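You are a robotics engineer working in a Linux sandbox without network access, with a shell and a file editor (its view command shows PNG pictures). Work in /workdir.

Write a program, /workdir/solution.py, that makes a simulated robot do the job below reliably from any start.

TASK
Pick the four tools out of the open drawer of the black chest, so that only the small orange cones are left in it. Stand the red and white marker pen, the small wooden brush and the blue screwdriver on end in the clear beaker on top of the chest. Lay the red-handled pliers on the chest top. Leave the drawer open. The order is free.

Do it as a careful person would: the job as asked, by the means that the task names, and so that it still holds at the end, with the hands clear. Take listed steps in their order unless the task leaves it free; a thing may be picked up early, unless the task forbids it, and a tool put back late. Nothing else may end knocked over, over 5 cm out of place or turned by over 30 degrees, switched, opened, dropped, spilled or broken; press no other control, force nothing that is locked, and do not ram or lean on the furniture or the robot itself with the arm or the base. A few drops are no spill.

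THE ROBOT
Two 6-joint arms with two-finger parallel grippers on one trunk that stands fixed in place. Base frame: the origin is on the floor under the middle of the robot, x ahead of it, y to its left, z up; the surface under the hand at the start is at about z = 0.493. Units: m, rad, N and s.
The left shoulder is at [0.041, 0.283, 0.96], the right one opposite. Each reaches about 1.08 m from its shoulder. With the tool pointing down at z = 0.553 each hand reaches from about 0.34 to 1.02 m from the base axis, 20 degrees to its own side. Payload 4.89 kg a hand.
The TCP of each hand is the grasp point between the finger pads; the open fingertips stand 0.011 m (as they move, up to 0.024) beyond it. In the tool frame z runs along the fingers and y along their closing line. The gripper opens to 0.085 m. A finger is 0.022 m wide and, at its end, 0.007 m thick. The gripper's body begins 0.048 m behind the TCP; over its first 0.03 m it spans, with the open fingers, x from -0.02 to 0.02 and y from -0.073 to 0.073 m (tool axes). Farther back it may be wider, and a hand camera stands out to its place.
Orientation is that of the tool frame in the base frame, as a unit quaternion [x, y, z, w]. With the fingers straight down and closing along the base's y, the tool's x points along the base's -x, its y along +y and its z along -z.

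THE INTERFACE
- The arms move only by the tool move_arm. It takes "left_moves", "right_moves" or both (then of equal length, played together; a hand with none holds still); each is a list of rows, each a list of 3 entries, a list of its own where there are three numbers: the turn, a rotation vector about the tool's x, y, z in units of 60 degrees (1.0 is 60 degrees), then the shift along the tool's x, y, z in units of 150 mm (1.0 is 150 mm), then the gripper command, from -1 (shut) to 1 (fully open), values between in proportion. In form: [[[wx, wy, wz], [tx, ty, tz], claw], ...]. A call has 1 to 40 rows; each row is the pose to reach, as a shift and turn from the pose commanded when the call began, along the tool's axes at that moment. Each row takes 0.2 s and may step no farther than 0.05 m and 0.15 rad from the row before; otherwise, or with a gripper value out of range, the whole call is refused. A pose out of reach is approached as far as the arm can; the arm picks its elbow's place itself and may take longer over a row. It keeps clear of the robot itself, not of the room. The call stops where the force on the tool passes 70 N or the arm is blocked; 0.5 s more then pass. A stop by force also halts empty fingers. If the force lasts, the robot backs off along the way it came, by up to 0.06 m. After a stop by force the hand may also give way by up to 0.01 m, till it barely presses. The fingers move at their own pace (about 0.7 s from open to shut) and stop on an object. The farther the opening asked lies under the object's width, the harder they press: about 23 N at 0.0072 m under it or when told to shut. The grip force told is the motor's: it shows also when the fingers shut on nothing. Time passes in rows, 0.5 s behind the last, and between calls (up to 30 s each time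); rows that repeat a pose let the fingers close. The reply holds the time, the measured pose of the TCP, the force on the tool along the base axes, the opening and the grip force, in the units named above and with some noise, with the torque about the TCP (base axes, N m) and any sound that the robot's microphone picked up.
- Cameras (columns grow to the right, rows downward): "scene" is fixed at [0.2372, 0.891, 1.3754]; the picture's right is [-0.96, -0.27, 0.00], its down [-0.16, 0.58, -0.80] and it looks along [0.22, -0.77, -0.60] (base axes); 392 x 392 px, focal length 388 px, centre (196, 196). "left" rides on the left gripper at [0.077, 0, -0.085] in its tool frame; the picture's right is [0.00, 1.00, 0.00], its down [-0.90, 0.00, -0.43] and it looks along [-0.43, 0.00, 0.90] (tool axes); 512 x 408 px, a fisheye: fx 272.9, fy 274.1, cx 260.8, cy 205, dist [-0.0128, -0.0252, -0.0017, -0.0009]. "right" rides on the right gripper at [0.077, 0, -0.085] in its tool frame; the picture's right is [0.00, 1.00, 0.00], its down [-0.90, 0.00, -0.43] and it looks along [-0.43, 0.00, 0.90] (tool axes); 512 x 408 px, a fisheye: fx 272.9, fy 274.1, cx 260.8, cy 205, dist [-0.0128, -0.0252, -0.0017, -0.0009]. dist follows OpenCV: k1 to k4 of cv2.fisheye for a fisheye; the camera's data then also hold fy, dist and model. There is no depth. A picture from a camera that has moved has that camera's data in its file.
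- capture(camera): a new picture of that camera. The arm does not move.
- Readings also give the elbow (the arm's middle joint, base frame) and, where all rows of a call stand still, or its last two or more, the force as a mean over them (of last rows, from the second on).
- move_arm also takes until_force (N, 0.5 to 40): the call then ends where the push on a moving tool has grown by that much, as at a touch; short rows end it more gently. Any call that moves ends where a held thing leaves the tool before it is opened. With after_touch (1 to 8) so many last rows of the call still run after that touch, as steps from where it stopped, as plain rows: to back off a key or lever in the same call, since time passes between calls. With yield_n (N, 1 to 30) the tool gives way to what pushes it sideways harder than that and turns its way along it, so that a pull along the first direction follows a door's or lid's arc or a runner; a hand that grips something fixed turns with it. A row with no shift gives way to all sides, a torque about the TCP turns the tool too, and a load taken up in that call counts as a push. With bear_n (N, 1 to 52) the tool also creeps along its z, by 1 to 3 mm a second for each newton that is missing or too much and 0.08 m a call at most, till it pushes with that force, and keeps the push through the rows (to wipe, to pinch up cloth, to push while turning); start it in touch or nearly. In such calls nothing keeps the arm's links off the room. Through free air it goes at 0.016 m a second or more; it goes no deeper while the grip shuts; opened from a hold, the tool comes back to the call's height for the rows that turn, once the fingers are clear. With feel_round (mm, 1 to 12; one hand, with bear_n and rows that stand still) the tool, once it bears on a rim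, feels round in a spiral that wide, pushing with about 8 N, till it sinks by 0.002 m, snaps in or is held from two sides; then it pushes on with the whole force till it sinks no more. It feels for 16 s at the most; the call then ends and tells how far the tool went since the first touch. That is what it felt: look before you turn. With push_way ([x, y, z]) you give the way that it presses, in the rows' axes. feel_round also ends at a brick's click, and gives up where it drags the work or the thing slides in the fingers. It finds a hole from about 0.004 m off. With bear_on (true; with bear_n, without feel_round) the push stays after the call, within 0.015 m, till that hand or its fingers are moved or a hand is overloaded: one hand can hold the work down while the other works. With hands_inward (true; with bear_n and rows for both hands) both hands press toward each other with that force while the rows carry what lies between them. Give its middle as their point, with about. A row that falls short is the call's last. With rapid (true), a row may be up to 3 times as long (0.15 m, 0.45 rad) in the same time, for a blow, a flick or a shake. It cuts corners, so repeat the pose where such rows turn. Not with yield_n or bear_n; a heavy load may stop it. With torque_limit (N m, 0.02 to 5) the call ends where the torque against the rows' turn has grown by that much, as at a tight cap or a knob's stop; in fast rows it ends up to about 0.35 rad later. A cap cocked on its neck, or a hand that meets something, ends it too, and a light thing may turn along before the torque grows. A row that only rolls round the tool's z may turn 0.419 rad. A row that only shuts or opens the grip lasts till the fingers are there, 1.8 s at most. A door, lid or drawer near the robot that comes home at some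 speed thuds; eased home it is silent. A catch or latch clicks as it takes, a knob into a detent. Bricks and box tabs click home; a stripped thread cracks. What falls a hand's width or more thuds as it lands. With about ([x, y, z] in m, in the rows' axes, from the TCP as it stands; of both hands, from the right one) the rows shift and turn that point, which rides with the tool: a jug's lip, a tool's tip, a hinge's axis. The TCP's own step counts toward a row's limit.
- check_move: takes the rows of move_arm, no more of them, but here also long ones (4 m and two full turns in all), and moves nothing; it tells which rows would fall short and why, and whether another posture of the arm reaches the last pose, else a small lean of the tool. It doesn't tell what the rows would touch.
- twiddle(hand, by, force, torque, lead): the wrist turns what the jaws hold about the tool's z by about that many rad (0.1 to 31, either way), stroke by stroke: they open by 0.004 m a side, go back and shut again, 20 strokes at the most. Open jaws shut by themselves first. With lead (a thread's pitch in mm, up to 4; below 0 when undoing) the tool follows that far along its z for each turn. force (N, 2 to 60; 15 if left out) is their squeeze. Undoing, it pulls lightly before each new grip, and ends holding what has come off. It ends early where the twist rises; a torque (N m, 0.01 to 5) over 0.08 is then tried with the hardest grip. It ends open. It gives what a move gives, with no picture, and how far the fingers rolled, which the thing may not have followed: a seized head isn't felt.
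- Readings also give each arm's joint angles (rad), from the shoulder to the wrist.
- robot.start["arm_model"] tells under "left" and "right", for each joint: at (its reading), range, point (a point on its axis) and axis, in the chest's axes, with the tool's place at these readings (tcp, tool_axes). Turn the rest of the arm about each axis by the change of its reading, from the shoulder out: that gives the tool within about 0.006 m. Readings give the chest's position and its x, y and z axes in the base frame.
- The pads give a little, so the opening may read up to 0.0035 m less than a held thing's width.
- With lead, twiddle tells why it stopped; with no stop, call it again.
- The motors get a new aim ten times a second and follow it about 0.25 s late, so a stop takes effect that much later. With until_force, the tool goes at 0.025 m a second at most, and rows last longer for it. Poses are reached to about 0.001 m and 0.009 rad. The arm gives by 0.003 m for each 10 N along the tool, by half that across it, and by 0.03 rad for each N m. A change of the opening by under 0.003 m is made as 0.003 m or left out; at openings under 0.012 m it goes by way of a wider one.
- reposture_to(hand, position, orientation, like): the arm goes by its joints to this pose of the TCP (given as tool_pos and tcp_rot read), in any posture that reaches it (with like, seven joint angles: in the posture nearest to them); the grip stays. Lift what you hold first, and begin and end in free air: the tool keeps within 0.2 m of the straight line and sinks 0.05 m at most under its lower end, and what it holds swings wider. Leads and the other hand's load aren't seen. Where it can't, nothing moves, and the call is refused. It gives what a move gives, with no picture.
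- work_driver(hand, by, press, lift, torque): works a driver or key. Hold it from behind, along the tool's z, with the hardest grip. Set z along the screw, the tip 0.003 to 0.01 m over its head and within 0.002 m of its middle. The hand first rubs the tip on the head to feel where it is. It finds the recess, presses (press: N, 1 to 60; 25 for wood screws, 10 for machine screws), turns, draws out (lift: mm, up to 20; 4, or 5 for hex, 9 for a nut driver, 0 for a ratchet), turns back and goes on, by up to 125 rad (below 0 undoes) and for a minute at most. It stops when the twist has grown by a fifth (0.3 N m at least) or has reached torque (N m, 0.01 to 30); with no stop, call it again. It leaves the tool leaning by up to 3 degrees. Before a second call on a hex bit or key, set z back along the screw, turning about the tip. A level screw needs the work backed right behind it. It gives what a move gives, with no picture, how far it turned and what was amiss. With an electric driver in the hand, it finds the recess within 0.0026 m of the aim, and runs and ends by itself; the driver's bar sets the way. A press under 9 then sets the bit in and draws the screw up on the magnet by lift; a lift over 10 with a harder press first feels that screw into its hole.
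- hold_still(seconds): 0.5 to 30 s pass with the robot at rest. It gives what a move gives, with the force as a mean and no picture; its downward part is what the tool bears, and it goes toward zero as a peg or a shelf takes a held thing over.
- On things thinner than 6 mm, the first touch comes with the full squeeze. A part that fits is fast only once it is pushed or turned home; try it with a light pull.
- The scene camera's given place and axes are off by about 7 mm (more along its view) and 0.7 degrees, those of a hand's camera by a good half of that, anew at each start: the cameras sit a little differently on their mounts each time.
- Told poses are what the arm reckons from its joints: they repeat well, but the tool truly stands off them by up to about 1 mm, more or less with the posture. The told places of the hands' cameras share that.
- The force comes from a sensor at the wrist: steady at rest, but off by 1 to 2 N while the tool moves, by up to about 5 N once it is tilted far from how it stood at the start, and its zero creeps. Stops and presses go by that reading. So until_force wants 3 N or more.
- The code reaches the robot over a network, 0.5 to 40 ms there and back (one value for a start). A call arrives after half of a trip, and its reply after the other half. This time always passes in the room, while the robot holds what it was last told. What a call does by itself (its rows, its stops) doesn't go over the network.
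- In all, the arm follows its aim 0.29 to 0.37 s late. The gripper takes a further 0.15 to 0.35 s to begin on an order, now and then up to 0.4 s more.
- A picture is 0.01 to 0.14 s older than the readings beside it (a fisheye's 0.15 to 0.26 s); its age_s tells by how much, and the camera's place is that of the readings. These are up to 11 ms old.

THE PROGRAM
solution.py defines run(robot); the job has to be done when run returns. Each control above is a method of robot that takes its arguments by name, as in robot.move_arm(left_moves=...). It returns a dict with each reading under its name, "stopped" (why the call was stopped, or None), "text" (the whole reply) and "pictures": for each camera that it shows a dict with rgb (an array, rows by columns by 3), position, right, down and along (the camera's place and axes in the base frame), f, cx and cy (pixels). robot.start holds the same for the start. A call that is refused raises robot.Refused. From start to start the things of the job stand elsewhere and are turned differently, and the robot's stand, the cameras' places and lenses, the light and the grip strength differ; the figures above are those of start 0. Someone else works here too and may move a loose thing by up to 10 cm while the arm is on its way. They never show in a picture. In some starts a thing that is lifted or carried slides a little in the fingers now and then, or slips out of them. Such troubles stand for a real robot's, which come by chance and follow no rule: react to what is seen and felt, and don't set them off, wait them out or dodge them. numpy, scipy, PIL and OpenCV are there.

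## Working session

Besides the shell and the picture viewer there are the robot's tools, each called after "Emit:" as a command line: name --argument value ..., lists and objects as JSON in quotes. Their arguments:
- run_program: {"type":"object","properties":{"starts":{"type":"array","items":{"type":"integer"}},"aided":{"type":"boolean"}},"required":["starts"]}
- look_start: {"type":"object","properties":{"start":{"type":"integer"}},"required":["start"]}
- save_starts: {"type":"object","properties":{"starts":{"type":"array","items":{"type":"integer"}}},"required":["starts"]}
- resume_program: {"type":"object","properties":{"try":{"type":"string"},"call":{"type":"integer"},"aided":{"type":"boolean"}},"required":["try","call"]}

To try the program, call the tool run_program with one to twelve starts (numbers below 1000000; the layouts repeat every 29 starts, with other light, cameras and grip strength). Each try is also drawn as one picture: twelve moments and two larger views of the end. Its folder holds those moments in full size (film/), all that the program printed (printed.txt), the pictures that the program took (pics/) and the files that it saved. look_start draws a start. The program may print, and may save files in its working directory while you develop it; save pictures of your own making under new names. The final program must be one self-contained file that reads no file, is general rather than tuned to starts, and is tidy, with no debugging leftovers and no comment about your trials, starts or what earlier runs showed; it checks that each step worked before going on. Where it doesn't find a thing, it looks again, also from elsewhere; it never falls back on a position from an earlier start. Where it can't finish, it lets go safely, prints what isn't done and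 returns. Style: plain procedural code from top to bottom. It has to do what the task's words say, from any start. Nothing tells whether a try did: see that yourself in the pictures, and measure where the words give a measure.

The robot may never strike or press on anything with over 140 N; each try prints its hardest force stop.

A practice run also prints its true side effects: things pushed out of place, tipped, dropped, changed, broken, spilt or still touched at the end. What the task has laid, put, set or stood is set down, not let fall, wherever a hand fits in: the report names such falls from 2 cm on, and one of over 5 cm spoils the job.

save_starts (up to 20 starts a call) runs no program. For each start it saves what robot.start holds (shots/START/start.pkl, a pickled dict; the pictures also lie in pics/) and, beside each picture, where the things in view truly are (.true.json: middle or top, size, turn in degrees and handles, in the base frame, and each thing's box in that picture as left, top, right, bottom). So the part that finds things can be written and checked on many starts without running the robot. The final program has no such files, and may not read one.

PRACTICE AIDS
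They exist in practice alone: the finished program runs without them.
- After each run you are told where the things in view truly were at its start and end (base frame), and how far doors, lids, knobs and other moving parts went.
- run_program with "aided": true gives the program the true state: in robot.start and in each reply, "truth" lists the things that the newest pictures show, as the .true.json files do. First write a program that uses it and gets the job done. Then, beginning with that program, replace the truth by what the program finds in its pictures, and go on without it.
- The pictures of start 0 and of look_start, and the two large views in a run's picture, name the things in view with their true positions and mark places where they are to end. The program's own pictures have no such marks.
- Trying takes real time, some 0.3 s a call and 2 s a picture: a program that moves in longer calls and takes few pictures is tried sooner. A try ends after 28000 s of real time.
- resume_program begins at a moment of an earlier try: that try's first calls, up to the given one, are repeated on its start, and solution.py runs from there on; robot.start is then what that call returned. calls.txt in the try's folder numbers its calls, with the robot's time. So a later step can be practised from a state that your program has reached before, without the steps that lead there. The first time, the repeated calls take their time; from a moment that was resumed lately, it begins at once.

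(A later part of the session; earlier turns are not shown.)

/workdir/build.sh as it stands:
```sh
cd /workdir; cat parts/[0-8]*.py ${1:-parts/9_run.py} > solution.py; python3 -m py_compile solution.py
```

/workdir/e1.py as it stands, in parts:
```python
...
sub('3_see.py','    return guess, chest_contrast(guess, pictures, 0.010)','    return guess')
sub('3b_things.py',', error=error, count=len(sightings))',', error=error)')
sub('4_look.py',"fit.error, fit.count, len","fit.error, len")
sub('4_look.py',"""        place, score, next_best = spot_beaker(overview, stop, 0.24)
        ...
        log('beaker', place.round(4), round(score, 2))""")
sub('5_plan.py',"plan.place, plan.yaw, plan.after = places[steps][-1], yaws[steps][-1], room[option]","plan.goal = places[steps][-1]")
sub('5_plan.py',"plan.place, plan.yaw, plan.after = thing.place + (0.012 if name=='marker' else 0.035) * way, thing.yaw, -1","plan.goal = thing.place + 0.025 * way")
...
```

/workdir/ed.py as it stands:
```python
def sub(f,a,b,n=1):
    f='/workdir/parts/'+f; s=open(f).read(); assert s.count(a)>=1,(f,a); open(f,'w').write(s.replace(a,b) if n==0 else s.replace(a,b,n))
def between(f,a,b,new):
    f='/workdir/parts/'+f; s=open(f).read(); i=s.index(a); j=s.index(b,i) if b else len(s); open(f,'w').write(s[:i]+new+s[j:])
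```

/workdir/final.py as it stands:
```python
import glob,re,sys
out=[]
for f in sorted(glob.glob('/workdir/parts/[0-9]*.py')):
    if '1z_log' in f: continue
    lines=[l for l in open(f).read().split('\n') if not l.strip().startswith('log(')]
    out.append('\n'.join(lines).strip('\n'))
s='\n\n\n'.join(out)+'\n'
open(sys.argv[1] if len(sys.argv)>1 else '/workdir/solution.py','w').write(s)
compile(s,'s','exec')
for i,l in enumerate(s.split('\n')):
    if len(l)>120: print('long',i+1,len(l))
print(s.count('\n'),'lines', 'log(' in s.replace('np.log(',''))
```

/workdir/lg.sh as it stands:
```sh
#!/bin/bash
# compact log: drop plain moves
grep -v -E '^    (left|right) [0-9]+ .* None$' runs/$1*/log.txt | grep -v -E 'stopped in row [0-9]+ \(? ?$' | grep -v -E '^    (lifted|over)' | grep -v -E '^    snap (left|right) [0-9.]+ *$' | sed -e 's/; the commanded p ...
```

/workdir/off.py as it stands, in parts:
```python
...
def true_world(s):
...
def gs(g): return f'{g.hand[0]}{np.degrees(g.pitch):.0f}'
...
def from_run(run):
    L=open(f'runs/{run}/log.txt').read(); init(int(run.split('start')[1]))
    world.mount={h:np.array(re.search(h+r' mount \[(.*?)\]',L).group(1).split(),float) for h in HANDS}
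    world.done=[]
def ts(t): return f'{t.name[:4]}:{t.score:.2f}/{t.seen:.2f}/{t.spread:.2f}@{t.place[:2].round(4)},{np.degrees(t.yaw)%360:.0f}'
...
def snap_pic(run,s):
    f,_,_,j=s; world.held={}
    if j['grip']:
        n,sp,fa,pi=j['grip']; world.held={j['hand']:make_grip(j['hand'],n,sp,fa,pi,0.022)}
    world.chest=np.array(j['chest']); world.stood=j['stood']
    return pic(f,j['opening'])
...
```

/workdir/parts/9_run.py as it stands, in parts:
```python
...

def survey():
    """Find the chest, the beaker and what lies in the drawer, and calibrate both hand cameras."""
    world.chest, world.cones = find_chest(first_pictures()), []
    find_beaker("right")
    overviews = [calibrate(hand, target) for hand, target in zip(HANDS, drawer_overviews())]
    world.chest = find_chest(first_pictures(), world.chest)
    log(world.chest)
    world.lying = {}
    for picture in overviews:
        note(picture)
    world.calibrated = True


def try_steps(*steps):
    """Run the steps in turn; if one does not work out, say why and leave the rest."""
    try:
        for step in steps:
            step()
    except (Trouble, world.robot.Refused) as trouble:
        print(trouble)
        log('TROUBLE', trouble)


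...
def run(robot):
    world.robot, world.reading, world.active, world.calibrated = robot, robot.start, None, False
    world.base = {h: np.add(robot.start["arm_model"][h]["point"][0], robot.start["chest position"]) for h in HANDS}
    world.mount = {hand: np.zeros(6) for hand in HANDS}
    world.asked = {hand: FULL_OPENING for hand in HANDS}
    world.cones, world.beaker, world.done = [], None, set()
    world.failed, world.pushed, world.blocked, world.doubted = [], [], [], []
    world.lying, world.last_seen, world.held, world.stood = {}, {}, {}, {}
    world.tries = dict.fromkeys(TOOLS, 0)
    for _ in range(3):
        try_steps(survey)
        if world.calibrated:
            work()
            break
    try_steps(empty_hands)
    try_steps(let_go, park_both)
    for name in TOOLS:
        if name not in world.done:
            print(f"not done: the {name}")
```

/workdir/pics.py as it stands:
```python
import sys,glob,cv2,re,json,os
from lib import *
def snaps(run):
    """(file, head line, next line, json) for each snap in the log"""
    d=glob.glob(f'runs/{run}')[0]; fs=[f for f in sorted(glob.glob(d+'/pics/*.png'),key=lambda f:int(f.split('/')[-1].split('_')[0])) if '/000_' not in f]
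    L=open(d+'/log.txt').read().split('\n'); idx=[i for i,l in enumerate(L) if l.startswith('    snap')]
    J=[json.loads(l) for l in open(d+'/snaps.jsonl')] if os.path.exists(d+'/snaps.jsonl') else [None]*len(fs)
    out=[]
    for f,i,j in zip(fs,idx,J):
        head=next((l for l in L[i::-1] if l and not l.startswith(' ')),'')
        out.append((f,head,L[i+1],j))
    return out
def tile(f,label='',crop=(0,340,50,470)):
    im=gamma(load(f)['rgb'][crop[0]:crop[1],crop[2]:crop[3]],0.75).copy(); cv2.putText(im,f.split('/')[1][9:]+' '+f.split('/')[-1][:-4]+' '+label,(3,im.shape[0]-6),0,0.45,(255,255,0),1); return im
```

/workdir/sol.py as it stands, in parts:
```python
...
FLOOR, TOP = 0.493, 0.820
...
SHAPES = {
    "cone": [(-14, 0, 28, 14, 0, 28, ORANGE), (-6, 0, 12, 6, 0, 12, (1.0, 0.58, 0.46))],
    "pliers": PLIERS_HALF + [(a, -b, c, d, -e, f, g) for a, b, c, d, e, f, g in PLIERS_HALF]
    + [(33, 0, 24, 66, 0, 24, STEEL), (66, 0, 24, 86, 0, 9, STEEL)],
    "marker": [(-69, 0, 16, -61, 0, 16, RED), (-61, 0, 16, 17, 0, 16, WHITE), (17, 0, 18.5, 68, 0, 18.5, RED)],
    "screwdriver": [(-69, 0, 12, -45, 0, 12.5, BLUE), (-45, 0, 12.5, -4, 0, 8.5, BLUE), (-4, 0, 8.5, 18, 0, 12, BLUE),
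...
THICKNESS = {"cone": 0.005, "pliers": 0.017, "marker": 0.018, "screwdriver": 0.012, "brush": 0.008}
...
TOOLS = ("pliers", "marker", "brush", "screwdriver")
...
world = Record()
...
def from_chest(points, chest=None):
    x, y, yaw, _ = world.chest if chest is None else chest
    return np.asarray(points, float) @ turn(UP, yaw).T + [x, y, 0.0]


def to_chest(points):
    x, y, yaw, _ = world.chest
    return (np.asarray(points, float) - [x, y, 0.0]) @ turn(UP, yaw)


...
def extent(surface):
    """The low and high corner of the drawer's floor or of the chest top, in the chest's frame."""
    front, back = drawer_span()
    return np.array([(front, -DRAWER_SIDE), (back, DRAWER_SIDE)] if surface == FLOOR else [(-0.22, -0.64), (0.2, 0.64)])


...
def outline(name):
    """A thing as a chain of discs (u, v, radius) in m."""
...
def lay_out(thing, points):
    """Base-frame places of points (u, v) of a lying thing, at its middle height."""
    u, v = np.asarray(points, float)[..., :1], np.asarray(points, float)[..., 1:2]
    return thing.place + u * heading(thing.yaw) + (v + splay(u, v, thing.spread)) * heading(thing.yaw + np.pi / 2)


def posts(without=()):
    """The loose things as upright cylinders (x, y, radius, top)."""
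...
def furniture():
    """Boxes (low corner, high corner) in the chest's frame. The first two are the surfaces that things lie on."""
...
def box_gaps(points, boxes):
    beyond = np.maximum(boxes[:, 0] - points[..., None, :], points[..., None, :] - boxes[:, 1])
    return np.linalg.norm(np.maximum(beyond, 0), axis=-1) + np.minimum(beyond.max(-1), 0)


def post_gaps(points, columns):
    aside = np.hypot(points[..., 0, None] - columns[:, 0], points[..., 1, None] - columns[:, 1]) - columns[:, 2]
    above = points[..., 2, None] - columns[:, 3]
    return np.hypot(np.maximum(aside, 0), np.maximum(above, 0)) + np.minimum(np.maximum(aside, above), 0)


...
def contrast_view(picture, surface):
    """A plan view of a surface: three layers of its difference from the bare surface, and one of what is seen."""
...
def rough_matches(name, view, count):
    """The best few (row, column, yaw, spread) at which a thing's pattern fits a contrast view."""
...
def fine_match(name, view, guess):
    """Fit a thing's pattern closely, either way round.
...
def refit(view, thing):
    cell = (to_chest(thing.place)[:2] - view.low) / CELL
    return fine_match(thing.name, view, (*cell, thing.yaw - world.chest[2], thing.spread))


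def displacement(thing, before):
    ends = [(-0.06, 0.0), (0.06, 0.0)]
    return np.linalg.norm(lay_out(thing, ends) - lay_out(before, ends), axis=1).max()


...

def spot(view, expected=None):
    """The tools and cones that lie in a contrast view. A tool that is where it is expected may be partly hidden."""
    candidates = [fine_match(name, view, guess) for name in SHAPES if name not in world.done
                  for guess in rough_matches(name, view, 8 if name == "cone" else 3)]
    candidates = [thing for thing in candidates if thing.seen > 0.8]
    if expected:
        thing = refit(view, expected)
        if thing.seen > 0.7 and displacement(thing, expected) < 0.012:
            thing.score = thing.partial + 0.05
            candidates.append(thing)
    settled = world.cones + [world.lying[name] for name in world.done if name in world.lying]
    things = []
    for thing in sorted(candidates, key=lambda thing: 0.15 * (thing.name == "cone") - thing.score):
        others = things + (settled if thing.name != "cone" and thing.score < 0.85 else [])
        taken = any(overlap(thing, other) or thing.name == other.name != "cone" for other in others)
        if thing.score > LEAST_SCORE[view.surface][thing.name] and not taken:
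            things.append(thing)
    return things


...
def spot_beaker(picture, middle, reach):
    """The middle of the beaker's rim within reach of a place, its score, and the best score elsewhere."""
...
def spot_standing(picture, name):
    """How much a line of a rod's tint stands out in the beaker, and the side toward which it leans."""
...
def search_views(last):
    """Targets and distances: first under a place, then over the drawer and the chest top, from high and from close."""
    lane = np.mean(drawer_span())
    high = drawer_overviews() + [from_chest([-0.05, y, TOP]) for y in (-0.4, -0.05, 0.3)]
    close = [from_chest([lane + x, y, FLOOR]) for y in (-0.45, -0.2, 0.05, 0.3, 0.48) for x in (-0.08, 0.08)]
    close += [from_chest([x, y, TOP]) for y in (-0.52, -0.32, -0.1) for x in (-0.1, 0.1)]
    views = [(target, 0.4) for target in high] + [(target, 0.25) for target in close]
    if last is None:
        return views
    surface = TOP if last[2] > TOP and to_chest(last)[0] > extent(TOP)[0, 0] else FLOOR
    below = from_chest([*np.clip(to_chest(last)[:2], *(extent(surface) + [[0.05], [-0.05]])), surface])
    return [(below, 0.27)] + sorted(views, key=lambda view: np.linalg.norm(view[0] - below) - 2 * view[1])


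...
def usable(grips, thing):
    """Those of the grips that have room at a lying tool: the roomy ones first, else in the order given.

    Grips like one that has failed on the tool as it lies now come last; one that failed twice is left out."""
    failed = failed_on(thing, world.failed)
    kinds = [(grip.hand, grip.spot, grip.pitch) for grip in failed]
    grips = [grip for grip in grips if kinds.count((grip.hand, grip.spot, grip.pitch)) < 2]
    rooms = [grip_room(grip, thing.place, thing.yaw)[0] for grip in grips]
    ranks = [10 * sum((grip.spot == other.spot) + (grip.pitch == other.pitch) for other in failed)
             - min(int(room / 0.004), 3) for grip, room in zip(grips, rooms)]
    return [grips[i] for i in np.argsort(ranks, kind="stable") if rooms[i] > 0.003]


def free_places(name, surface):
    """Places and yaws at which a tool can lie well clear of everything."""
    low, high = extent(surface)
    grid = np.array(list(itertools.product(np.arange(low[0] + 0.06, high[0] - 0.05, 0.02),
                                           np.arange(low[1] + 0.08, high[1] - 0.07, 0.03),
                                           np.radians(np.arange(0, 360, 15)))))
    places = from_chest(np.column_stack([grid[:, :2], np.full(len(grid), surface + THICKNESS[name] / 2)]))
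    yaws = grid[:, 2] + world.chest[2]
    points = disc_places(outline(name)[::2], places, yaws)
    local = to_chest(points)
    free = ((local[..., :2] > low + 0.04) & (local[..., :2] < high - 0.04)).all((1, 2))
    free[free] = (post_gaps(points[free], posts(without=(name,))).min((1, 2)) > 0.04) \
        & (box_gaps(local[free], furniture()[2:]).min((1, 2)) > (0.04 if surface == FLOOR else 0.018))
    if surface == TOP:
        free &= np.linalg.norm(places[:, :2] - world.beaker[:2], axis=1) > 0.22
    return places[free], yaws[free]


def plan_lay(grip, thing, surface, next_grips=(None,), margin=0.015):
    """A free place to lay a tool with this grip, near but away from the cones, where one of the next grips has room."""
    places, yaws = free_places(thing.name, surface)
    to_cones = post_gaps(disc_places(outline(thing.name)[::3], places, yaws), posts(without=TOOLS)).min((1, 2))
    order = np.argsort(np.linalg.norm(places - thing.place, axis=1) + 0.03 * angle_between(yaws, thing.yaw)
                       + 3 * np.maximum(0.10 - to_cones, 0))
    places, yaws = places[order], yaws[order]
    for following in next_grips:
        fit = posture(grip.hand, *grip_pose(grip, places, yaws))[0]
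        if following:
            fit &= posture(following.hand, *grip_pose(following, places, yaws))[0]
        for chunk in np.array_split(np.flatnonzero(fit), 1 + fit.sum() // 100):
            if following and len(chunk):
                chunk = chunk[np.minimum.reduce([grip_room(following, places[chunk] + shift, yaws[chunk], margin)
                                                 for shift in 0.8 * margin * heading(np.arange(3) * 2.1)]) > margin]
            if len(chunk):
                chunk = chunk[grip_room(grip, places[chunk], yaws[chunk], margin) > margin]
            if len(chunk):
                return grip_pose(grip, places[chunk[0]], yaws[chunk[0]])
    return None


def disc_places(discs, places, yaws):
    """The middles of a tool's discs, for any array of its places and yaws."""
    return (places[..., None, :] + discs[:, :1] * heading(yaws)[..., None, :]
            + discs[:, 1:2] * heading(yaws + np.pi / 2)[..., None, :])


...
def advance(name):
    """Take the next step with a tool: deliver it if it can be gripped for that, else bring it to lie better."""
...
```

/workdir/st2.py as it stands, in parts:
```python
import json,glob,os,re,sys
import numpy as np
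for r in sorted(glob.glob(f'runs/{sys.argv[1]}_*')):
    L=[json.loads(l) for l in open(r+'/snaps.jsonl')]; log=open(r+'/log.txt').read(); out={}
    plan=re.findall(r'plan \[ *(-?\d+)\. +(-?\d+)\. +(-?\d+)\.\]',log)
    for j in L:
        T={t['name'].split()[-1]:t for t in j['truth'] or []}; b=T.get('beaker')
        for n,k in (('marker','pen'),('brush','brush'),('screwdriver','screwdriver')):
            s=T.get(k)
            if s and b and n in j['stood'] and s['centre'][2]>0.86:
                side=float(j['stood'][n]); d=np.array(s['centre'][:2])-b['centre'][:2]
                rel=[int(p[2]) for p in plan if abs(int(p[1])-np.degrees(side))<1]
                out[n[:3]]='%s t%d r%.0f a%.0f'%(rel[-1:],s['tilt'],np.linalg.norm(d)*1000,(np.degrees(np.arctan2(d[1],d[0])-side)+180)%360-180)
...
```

View /workdir/v/a.png

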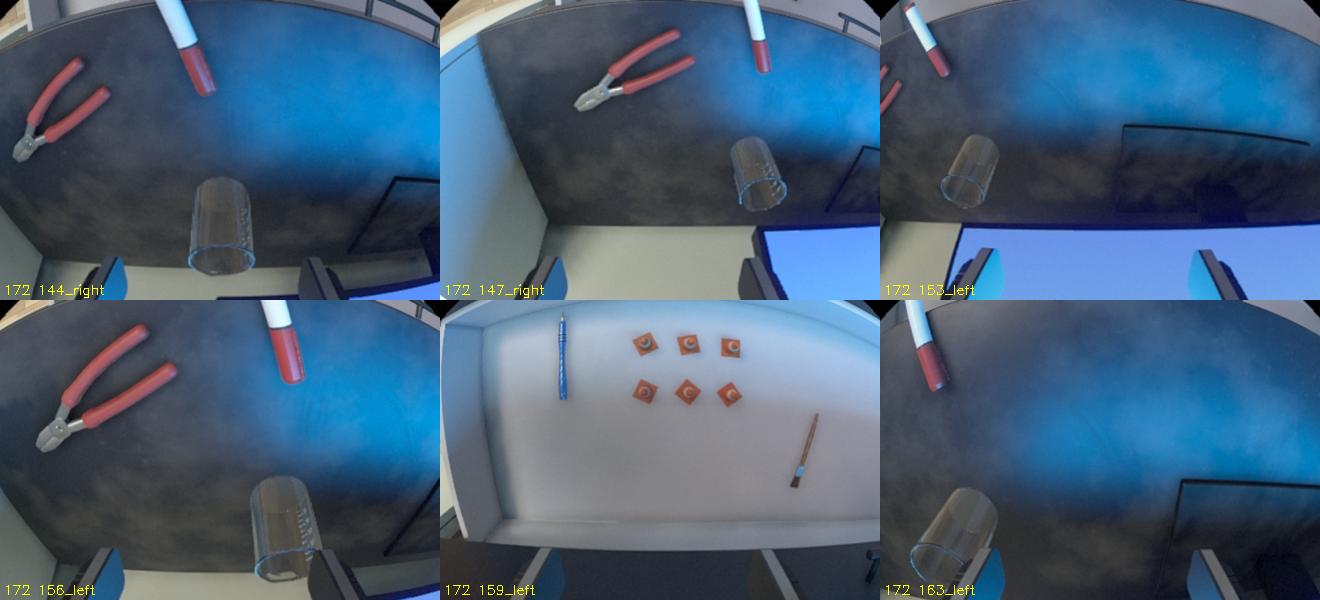

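```bash
cd /workdir && cat > c9.py <<'EOF'
from off import *
import sol,resource
run='018_start157'; from_run(run); true_world(12); world.done=set(); world.tries=dict.fromkeys(TOOLS,0); world.active='left'; world.last_seen={}
world.chest=np.array([0.85491524,0.25801789,-0.00244291,-0.53598116])
t=world.lying['pliers']; t.place[:2]=0.5752,-0.2207; t.yaw=np.radians(310); t.spread=0.01
def stop(*a): print('ACT',[gs(x) if hasattr(x,'pitch') else '' for x in a],time.time()-T0,resource.getrusage(0).ru_maxrss/1e3); sys.exit()
sol.pick=stop; sol.push=stop
for f in ('plan_lay','plan_push','usable'):
    def wrap(f=f,o=getattr(sol,f)):
        def g(*a,**k):
            t=time.time(); r=o(*a,**k); print(f,round(time.time()-t,2),r is not None,resource.getrusage(0).ru_maxrss/1e3); return r
        setattr(sol,f,g)
    wrap()
T0=time.time(); sol.advance('pliers')
EOF
timeout 500 python3 c9.py; grep -A1 "pick pliers\|push pliers" runs/015_start99/log.txt | head -4 | cut -c1-120; ls runs/018_start157; free -m
```

```text
usable 0.0 True 98.452
usable 1.01 True 98.452
plan_lay 6.4 True 611.596
ACT ['r15'] 7.456295013427734 611.596
pick pliers right 15.0 -0.015 1 0.07336157868224095
    left 25 {} t 109 [0.4585 0.4853 1.1572] [ 0.4  0.7 -0.2] 0.0853 None
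calls.txt
film
film.png
log.txt
pics
printed.txt
snaps.jsonl
solution.py
               total        used        free      shared  buff/cache   available
Mem:            3984         353        3548          13         306        3631
Swap:              0           0           0
```

```bash
cd /workdir && python3 - <<'EOF'
from ed import *
between('5_plan.py','def free_places','def plan_lay','''def free_places(name, surface):
    """Places and yaws at which a tool can lie well clear of everything."""
    low, high = extent(surface)
    grid = from_chest(list(itertools.product(np.arange(low[0] + 0.06, high[0] - 0.05, 0.02),
                                             np.arange(low[1] + 0.08, high[1] - 0.07, 0.03),
                                             [surface + THICKNESS[name] / 2])))
    if surface == TOP:
        grid = grid[np.linalg.norm(grid[:, :2] - world.beaker[:2], axis=1) > 0.22]
    columns, boxes = posts(without=(name,)), furniture()[2:]
    places, yaws = [], []
    for yaw in np.radians(np.arange(0, 360, 15)) + world.chest[2]:
        points = disc_places(outline(name)[::2], grid, np.full(len(grid), yaw))
        local = to_chest(points)
        free = ((local[..., :2] > low + 0.04) & (local[..., :2] < high - 0.04)).all((1, 2))
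        free[free] = (post_gaps(points[free], columns).min((1, 2)) > 0.04) \\
            & (box_gaps(local[free], boxes).min((1, 2)) > (0.04 if surface == FLOOR else 0.018))
        places.append(grid[free])
        yaws.append(np.full(free.sum(), yaw))
    return np.vstack(places), np.concatenate(yaws)


''')
between('3b_things.py','def spot(view','    settled =','''def spot(view, expected=None):
    """The tools and cones that lie in a contrast view.

    A tool may be partly hidden where it is expected, and where it overhangs the front edge of the chest top."""
    def overhangs(thing):
        return view.surface == TOP and to_chest(thing.place)[0] < extent(TOP)[0, 0] + 0.06

    candidates = [fine_match(name, view, guess) for name in SHAPES if name not in world.done
                  for guess in rough_matches(name, view, 8 if name == "cone" else 3)]
    candidates = [thing for thing in candidates if thing.seen > (0.5 if overhangs(thing) else 0.8)]
    for thing in filter(overhangs, candidates):
        thing.score = max(thing.score, thing.partial - 0.03)
    if expected:
        thing = refit(view, expected)
        if thing.seen > (0.45 if overhangs(thing) else 0.7) and displacement(thing, expected) < 0.012:
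            thing.score = thing.partial + 0.05
            candidates.append(thing)
''')
sub('4_look.py','from_chest([-0.05, y, TOP]) for y in (-0.4, -0.05, 0.3)','from_chest([-0.1, y, TOP]) for y in (-0.4, -0.05, 0.3)')
sub('4_look.py','for y in (-0.52, -0.32, -0.1) for x in (-0.1, 0.1)]','for y in (-0.52, -0.32, -0.1) for x in (-0.18, 0.06)]')
sub('5_plan.py','''    grips = [grip for grip in grips if kinds.count((grip.hand, grip.spot, grip.pitch)) < 2]
''','''    grips = [grip for grip in grips if kinds.count((grip.hand, grip.spot, grip.pitch)) < 2
             and to_chest(lay_out(thing, (grip.spot, 0.0)))[0] > extent(thing.surface)[0, 0] + 0.005 * (thing.surface == TOP)]
''')
EOF
timeout 500 python3 c9.py; cat > c10.py <<'EOF'
from off import *
import sol,resource
run='018_start172'; from_run(run); S=snaps(run); i=next(i for i,s in enumerate(S) if 'TROUBLE' in s[1])
world.done={'pliers'}; world.cones=[]
for k in (0,1,2,3,5,6,8,9,10,11,19,20,21):
    s=S[i+k]; P=snap_pic(run,s); world.beaker=np.array(s[3]['beaker'])
    world.lying={'pliers':Record(name='pliers',place=np.array([0.872,-0.191,0.828]),yaw=np.radians(300),spread=0.2,surface=TOP)}
    v=contrast_view(P,TOP); C=[fine_match('marker',v,g) for g in rough_matches('marker',v,3)]
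    print(k,[ts(t) for t in spot(v)],'|',[f'{t.score:.2f}/{t.partial:.2f}/{t.seen:.2f}@{t.place[:2].round(3)}' for t in C[:2]])
print(resource.getrusage(0).ru_maxrss/1e3); spot_standing(P,'marker'); print(resource.getrusage(0).ru_maxrss/1e3); spot_beaker(P,world.beaker,0.24); print(resource.getrusage(0).ru_maxrss/1e3)
EOF
python3 c10.py
```

```text
usable 0.0 True 98.188
usable 0.78 True 98.188
plan_lay 1.55 True 115.504
ACT ['r15'] 2.369896650314331 115.504
0 ['mark:0.80/0.63/0.00@[ 0.8034 -0.0257],198'] | ['0.74/0.83/0.63@[ 0.803 -0.026]', '0.76/0.76/1.00@[ 0.903 -0.198]']
1 [] | ['0.81/0.81/1.00@[ 0.884 -0.208]', '0.72/0.79/0.63@[ 0.803 -0.025]']
2 ['mark:0.79/0.60/0.00@[ 0.7997 -0.0285],198'] | ['0.74/0.82/0.60@[ 0.8   -0.028]', '0.76/0.76/0.97@[ 0.901 -0.199]']
3 ['scre:0.77/0.70/0.00@[0.8242 0.1682],239'] | ['0.79/0.79/1.00@[ 0.903 -0.199]', '0.75/0.75/1.00@[ 0.857 -0.176]']
5 ['mark:0.77/0.58/0.00@[ 0.7992 -0.0132],194'] | ['0.72/0.80/0.58@[ 0.799 -0.013]', '0.71/0.80/0.58@[ 0.799 -0.013]']
6 [] | ['0.61/0.80/0.36@[ 0.901 -0.199]', '0.59/0.64/0.70@[ 0.928 -0.275]']
8 [] | ['0.40/0.49/0.44@[1.01  0.535]', '0.44/0.44/0.78@[0.955 0.429]']
9 [] | []
10 [] | ['0.76/0.76/1.00@[ 0.883 -0.207]', '0.73/0.73/1.00@[ 0.858 -0.178]']
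11 [] | ['0.45/0.47/0.68@[0.977 0.072]', '0.42/0.43/0.77@[0.962 0.042]']Traceback (most recent call last):
  File "/workdir/c10.py", line 8, in <module>
    v=contrast_view(P,TOP); C=[fine_match('marker',v,g) for g in rough_matches('marker',v,3)]
  File "/workdir/sol.py", line 632, in contrast_view
    image, seen = plan_view(picture, height, low, high)
                  ~~~~~~~~~^^^^^^^^^^^^^^^^^^^^^^^^^^^^
  File "/workdir/sol.py", line 614, in plan_view
    image = cv2.remap(picture.rgb, pixels[..., 0], pixels[..., 1], cv2.INTER_LINEAR, borderMode=cv2.BORDER_REPLICATE)
cv2.error: OpenCV(4.12.0) /io/opencv/modules/imgproc/src/imgwarp.cpp:1703: error: (-215:Assertion failed) !_map1.empty() in function 'remap'
```

```bash
cd /workdir && python3 - <<'EOF'
from ed import *
between('3b_things.py','def spot(view','    settled =','''def overhangs(thing):
    return thing.surface == TOP and to_chest(lay_out(thing, outline(thing.name)))[:, 0].min() < extent(TOP)[0, 0]


def spot(view, expected=None):
    """The tools and cones that lie in a contrast view.

    A tool may be partly hidden where it is expected, and where it overhangs the front edge of the chest top."""
    candidates = [fine_match(name, view, guess) for name in SHAPES if name not in world.done
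                  for guess in rough_matches(name, view, 8 if name == "cone" else 3)]
    candidates = [thing for thing in candidates if thing.seen > (0.5 if overhangs(thing) else 0.8)]
    for thing in filter(overhangs, candidates):
        thing.score = max(thing.score, thing.partial - 0.01)
    if expected:
        thing = refit(view, expected)
        if thing.seen > (0.45 if overhangs(thing) else 0.7) and displacement(thing, expected) < 0.012:
            thing.score = thing.partial + 0.05
            candidates.append(thing)
''')
sub('5_plan.py','''    grips = [grip for grip in grips if kinds.count((grip.hand, grip.spot, grip.pitch)) < 2
             and to_chest(lay_out(thing, (grip.spot, 0.0)))[0] > extent(thing.surface)[0, 0] + 0.005 * (thing.surface == TOP)]
''','''    grips = [grip for grip in grips if kinds.count((grip.hand, grip.spot, grip.pitch)) < 2]
    if overhangs(thing):
        grips = [grip for grip in grips if to_chest(lay_out(thing, (grip.spot, 0.0)))[0] > extent(TOP)[0, 0] + 0.012]
''')
EOF
sed -i 's/(0,1,2,3,5,6,8,9,10,11,19,20,21)/(0,1,2,3,5,6,8,9,10,11)/' c10.py; python3 c10.py | cut -c1-100; grep -E "mount|^\[" runs/018_start172/log.txt; grep -n "" runs/018_start172/calls.txt | awk '$2>355 && $2<372' | head; cat parts/x_top.py | head -30; python3 -c "
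import json
for l in open('runs/018_start172/snaps.jsonl'): j=json.loads(l)
print(j['chest'],j['beaker'])"
```

```text
0 ['mark:0.82/0.63/0.00@[ 0.8034 -0.0257],198'] | ['0.74/0.83/0.63@[ 0.803 -0.026]', '0.76/0.76/1.00
1 ['mark:0.78/0.63/0.00@[ 0.8032 -0.025 ],200'] | ['0.81/0.81/1.00@[ 0.884 -0.208]', '0.72/0.79/0.63
2 ['mark:0.81/0.60/0.00@[ 0.7997 -0.0285],198'] | ['0.74/0.82/0.60@[ 0.8   -0.028]', '0.76/0.76/0.97
3 [] | ['0.79/0.79/1.00@[ 0.903 -0.199]', '0.75/0.75/1.00@[ 0.857 -0.176]']
5 ['mark:0.79/0.58/0.00@[ 0.7992 -0.0132],194'] | ['0.72/0.80/0.58@[ 0.799 -0.013]', '0.71/0.80/0.58
6 [] | ['0.61/0.80/0.36@[ 0.901 -0.199]', '0.59/0.64/0.70@[ 0.928 -0.275]']
8 [] | ['0.40/0.49/0.44@[1.01  0.535]', '0.44/0.44/0.78@[0.955 0.429]']
9 [] | []
10 [] | ['0.76/0.76/1.00@[ 0.883 -0.207]', '0.73/0.73/1.00@[ 0.858 -0.178]']
11 [] | ['0.45/0.47/0.68@[0.977 0.072]', '0.42/0.43/0.77@[0.962 0.042]']
210.64
268.404
333.72
right mount [ 0.004  -0.0046 -0.004  -0.0043  0.0014  0.0033] 0.10547817631501744 6
left mount [0.0019 0.0019 0.0039 0.0029 0.0019 0.0005] 0.07241382670372332 6
[ 1.00415335  0.2550361  -0.00382557 -0.53563403]
107:107 355.4 s hold_still
108:108 355.4 s capture
109:109 364.5 s move_arm
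110:110 367.9 s move_arm
111:111 370.4 s move_arm
112:112 371.4 s hold_still
113:113 371.4 s capture
# ---------------------------------------------------------------- the job

def first_pictures():
    return [as_picture(hand, world.robot.start["pictures"][hand], FULL_OPENING) for hand in HANDS]


def get_bearings():
    """Find the chest, the beaker and what lies in the drawer, and calibrate both hand cameras."""
    world.chest, _ = find_chest(first_pictures())
    find_beaker("right")
    overviews = [calibrate(hand, target) for hand, target in zip(HANDS, drawer_overviews())]
    world.chest, _ = find_chest(first_pictures(), world.chest)
    log(world.chest)
    world.lying = {}
    for picture in overviews:
        note(picture)
    world.calibrated = True


def work():
    rng = np.random.default_rng(int(world.chest[0] * 1e6))
    for name in ("screwdriver", "brush", "marker"):
        for _ in range(3):
            try:
                empty_hands()
                if name not in world.lying:
                    search(name)
                thing = world.lying[name]
                if thing.surface == TOP:
                    break
[1.0041533491348145, 0.25503610310950486, -0.0038255671116013434, -0.5356340277695557] [1.0138527960851638, 0.00621294308862827, 0.914]
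```

```bash
cd /workdir && python3 - <<'EOF'
s=open('parts/9_run.py').read()
i=s.index('def survey'); j=s.index('def try_steps')
s=s[:i]+'''def survey():
    world.chest = np.array([1.00415335, 0.2550361, -0.00382557, -0.53563403])
    world.mount = dict(right=np.array([0.004, -0.0046, -0.004, -0.0043, 0.0014, 0.0033]), left=np.array([0.0019, 0.0019, 0.0039, 0.0029, 0.0019, 0.0005]))
    world.cones = [Record(name='cone', place=from_chest([x, y, FLOOR + 0.0025]), yaw=0., spread=0., score=0.9) for x in (-0.446, -0.376) for y in (-0.32, -0.26, -0.2)]
    world.beaker = np.array([1.0169, 0.0072, 0.914])
    world.lying = {'pliers': Record(name='pliers', place=np.array([0.872, -0.191, 0.828]), yaw=np.radians(300), spread=0.2, surface=TOP)}
    world.done, world.active = {'pliers'}, 'right'
    world.asked['right'] = 0.0
    world.last_seen['marker'] = np.array([0.87, -0.008, 1.08])
    world.calibrated = True


'''+s[j:]
s=s.replace('robot.start["arm_model"][h]["point"][0], robot.start["chest position"]','[0.06, -0.42 if h == "right" else 0.42, 0.96], 0')
open('parts/x_resume.py','w').write(s)
EOF
./build.sh parts/x_resume.py
```

```text
(no output)
```

Emit:
resume_program --try "018_start172" --call 109 --aided true

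```text
start 172: the program ran to its end; ended at 929 s after 184 calls; force stops 0; side effects: none; picture: runs/019_start172/film.png
truly, at the start (base frame, m): precision screwdriver middle [0.568, -0.185, 0.5], turned -90.0 degrees; lab beaker middle [1.017, 0.006, 0.867], turned 160.0 degrees; dusting brush middle [0.705, 0.192, 0.498], turned -11.0 degrees; marker pen middle [0.524, 0.196, 0.502], turned -101.0 degrees; pliers middle [0.731, -0.128, 0.501], turned 8.0 degrees; black chest top top [1.005, 0.255, 0.82], turned -90.0 degrees
truly, at the end (base frame, m): precision screwdriver middle [0.993, -0.001, 0.897], turned -66.0 degrees; lab beaker middle [1.017, 0.006, 0.867], turned 160.0 degrees; dusting brush middle [1.019, -0.014, 0.889], turned -62.0 degrees; marker pen middle [1.003, 0.02, 0.891], turned -42.0 degrees; pliers middle [0.876, -0.187, 0.828], turned -60.0 degrees; black chest top top [1.005, 0.255, 0.82], turned -90.0 degrees
truly, parts that move: top black chest drawer slides from 0 (shut) to 343 (open) mm: 0 at the start, 0 to 0 on the way, 0 at the end; second black chest drawer slides from 0 (shut) to 343 (open) mm: 340 at the start, 340 to 340 on the way, 340 at the end; screwdriver swivel top turns from 0 (shut) to 360 (open) degrees: 0 at the start, 0 to 1.1 on the way, 1.1 at the end; third black chest drawer slides from 0 (shut) to 343 (open) mm: 0 at the start, 0 to 0 on the way, 0 at the end
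the marker slipped out of the fingers
the right hand stopped on its way: stopped in row 14 (right hand): the held thing left the tool; the commanded pose is now the measured one
```

```bash
cd /workdir; ./lg.sh 019 110 | grep -v -E "rim|early" | head -22; python3 st2.py 019; ./build.sh; python3 final.py /tmp/fin.py; python3 lint.py /tmp/fin.py
```

```text
    see marker:0.83/0.64/0.94/0.00@[ 0.8044 -0.0256],198 0 6
pick marker right 0.0 0.0 1 0.038
    see marker:0.84/0.64/0.92/0.00@[ 0.8038 -0.0256],198 0 6
  lay 0.0100
    see marker:0.84/1.00/0.92/0.00@[0.6194 0.2533],284 0 6
pick marker left 35.0 -0.054 1.0 0.038
    see marker:0.89/1.00/0.93/0.00@[0.6195 0.2535],284 brush:0.83/1.00/0.76/0.00@[0.7103 0.1909],348 1 6
    left 8 {} t 479 [0.5996 0.3355 0.5756] [-0.1  0.6  1.3] 0.0 stopped in row 6 (left hand): the held thing l
TROUBLE the marker slipped out of the fingers
    see brush:0.90/1.00/0.87/0.00@[0.7081 0.1916],348 marker:0.85/1.00/0.99/0.00@[0.6147 0.269 ],283 1 6
pick marker left 35.0 -0.054 1.0 0.038
    see marker:0.89/1.00/0.92/0.00@[0.6155 0.2674],283 brush:0.83/1.00/0.73/0.00@[0.7097 0.191 ],348 1 6
    snap left 0.0168 inhand along 0 y -1 across -3 tilt 93
  seat 2 5
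  plan [ -8. 142. 150.] 0.0159
    snap left 0.0168 inhand along 7 y -0 across -4 tilt 91
  stand 0.0056
  standing marker 0.48 [('scr', False, np.float64(0.34)), ('bru', False, np.float64(0.13))]
pick brush right 0.0 -0.04 -1 0.0288
    see brush:0.96/1.00/0.85/0.00@[0.7085 0.1916],349 0 6
  lay 0.0001
    see brush:0.94/1.00/0.85/0.00@[0.5845 0.2544],285 0 6
172 mar [150] t80 r20 a-7 | bru [240] t89 r20 a12 | scr [180] t171 r25 a-8  stand [6, 2, 0]
1630 lines True
unused function run
```

```bash
cd /workdir && ls && wc -l parts/* solution.py && cat build.sh final.py
```

```text
__pycache__
a1.py
a2.py
a3.py
a4.py
a5.py
a6.py
aim.pkl
b1.py
b2.py
b3.py
b4.py
beak.pkl
beak2.pkl
build.sh
c1.py
c10.py
c2.py
c3.py
c4.py
c5.py
c6.py
c7.py
c8.py
c9.py
chest.pkl
draw.py
dump.py
e1.py
ed.py
final.py
g1.py
lg.sh
lib.py
lint.py
m1.py
m2.py
m3.py
m4.py
markers.pkl
mounts.pkl
off.py
parts
parts_bak1
parts_bak2
parts_bak3
parts_bak4
pics
pics.py
r1.py
r2.py
r3.py
r4.py
runs
s1.py
shots
show.py
sol.py
solution.py
st1.py
st2.py
start0
stood.pkl
t1.py
t10.py
t11.py
t12.py
t13.py
t2.py
t3.py
t4.py
t5.out
t5.py
t6.out
t6.py
t7.py
t8.py
t9.py
tl.py
top.pkl
top1.py
top2.py
top3.py
top_R.pkl
v
v1.py
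v2.py
v3.py
v4.py
v5.py
v6.py
   148 parts/1_head.py
    21 parts/1z_log.py
   350 parts/2_arm.py
    89 parts/3_see.py
   288 parts/3b_things.py
   194 parts/4_look.py
   294 parts/5_plan.py
   216 parts/6_act.py
    65 parts/9_run.py
    33 parts/x_collect.py
    54 parts/x_drag.py
    65 parts/x_drop.py
    64 parts/x_resume.py
    94 parts/x_top.py
  1665 solution.py
  3640 total
cd /workdir; cat parts/[0-8]*.py ${1:-parts/9_run.py} > solution.py; python3 -m py_compile solution.py
import glob,re,sys
out=[]
for f in sorted(glob.glob('/workdir/parts/[0-9]*.py')):
    if '1z_log' in f: continue
    lines=[l for l in open(f).read().split('\n') if not l.strip().startswith('log(')]
    out.append('\n'.join(lines).strip('\n'))
s='\n\n\n'.join(out)+'\n'
open(sys.argv[1] if len(sys.argv)>1 else '/workdir/solution.py','w').write(s)
compile(s,'s','exec')
for i,l in enumerate(s.split('\n')):
    if len(l)>120: print('long',i+1,len(l))
print(s.count('\n'),'lines', 'log(' in s.replace('np.log(',''))
```

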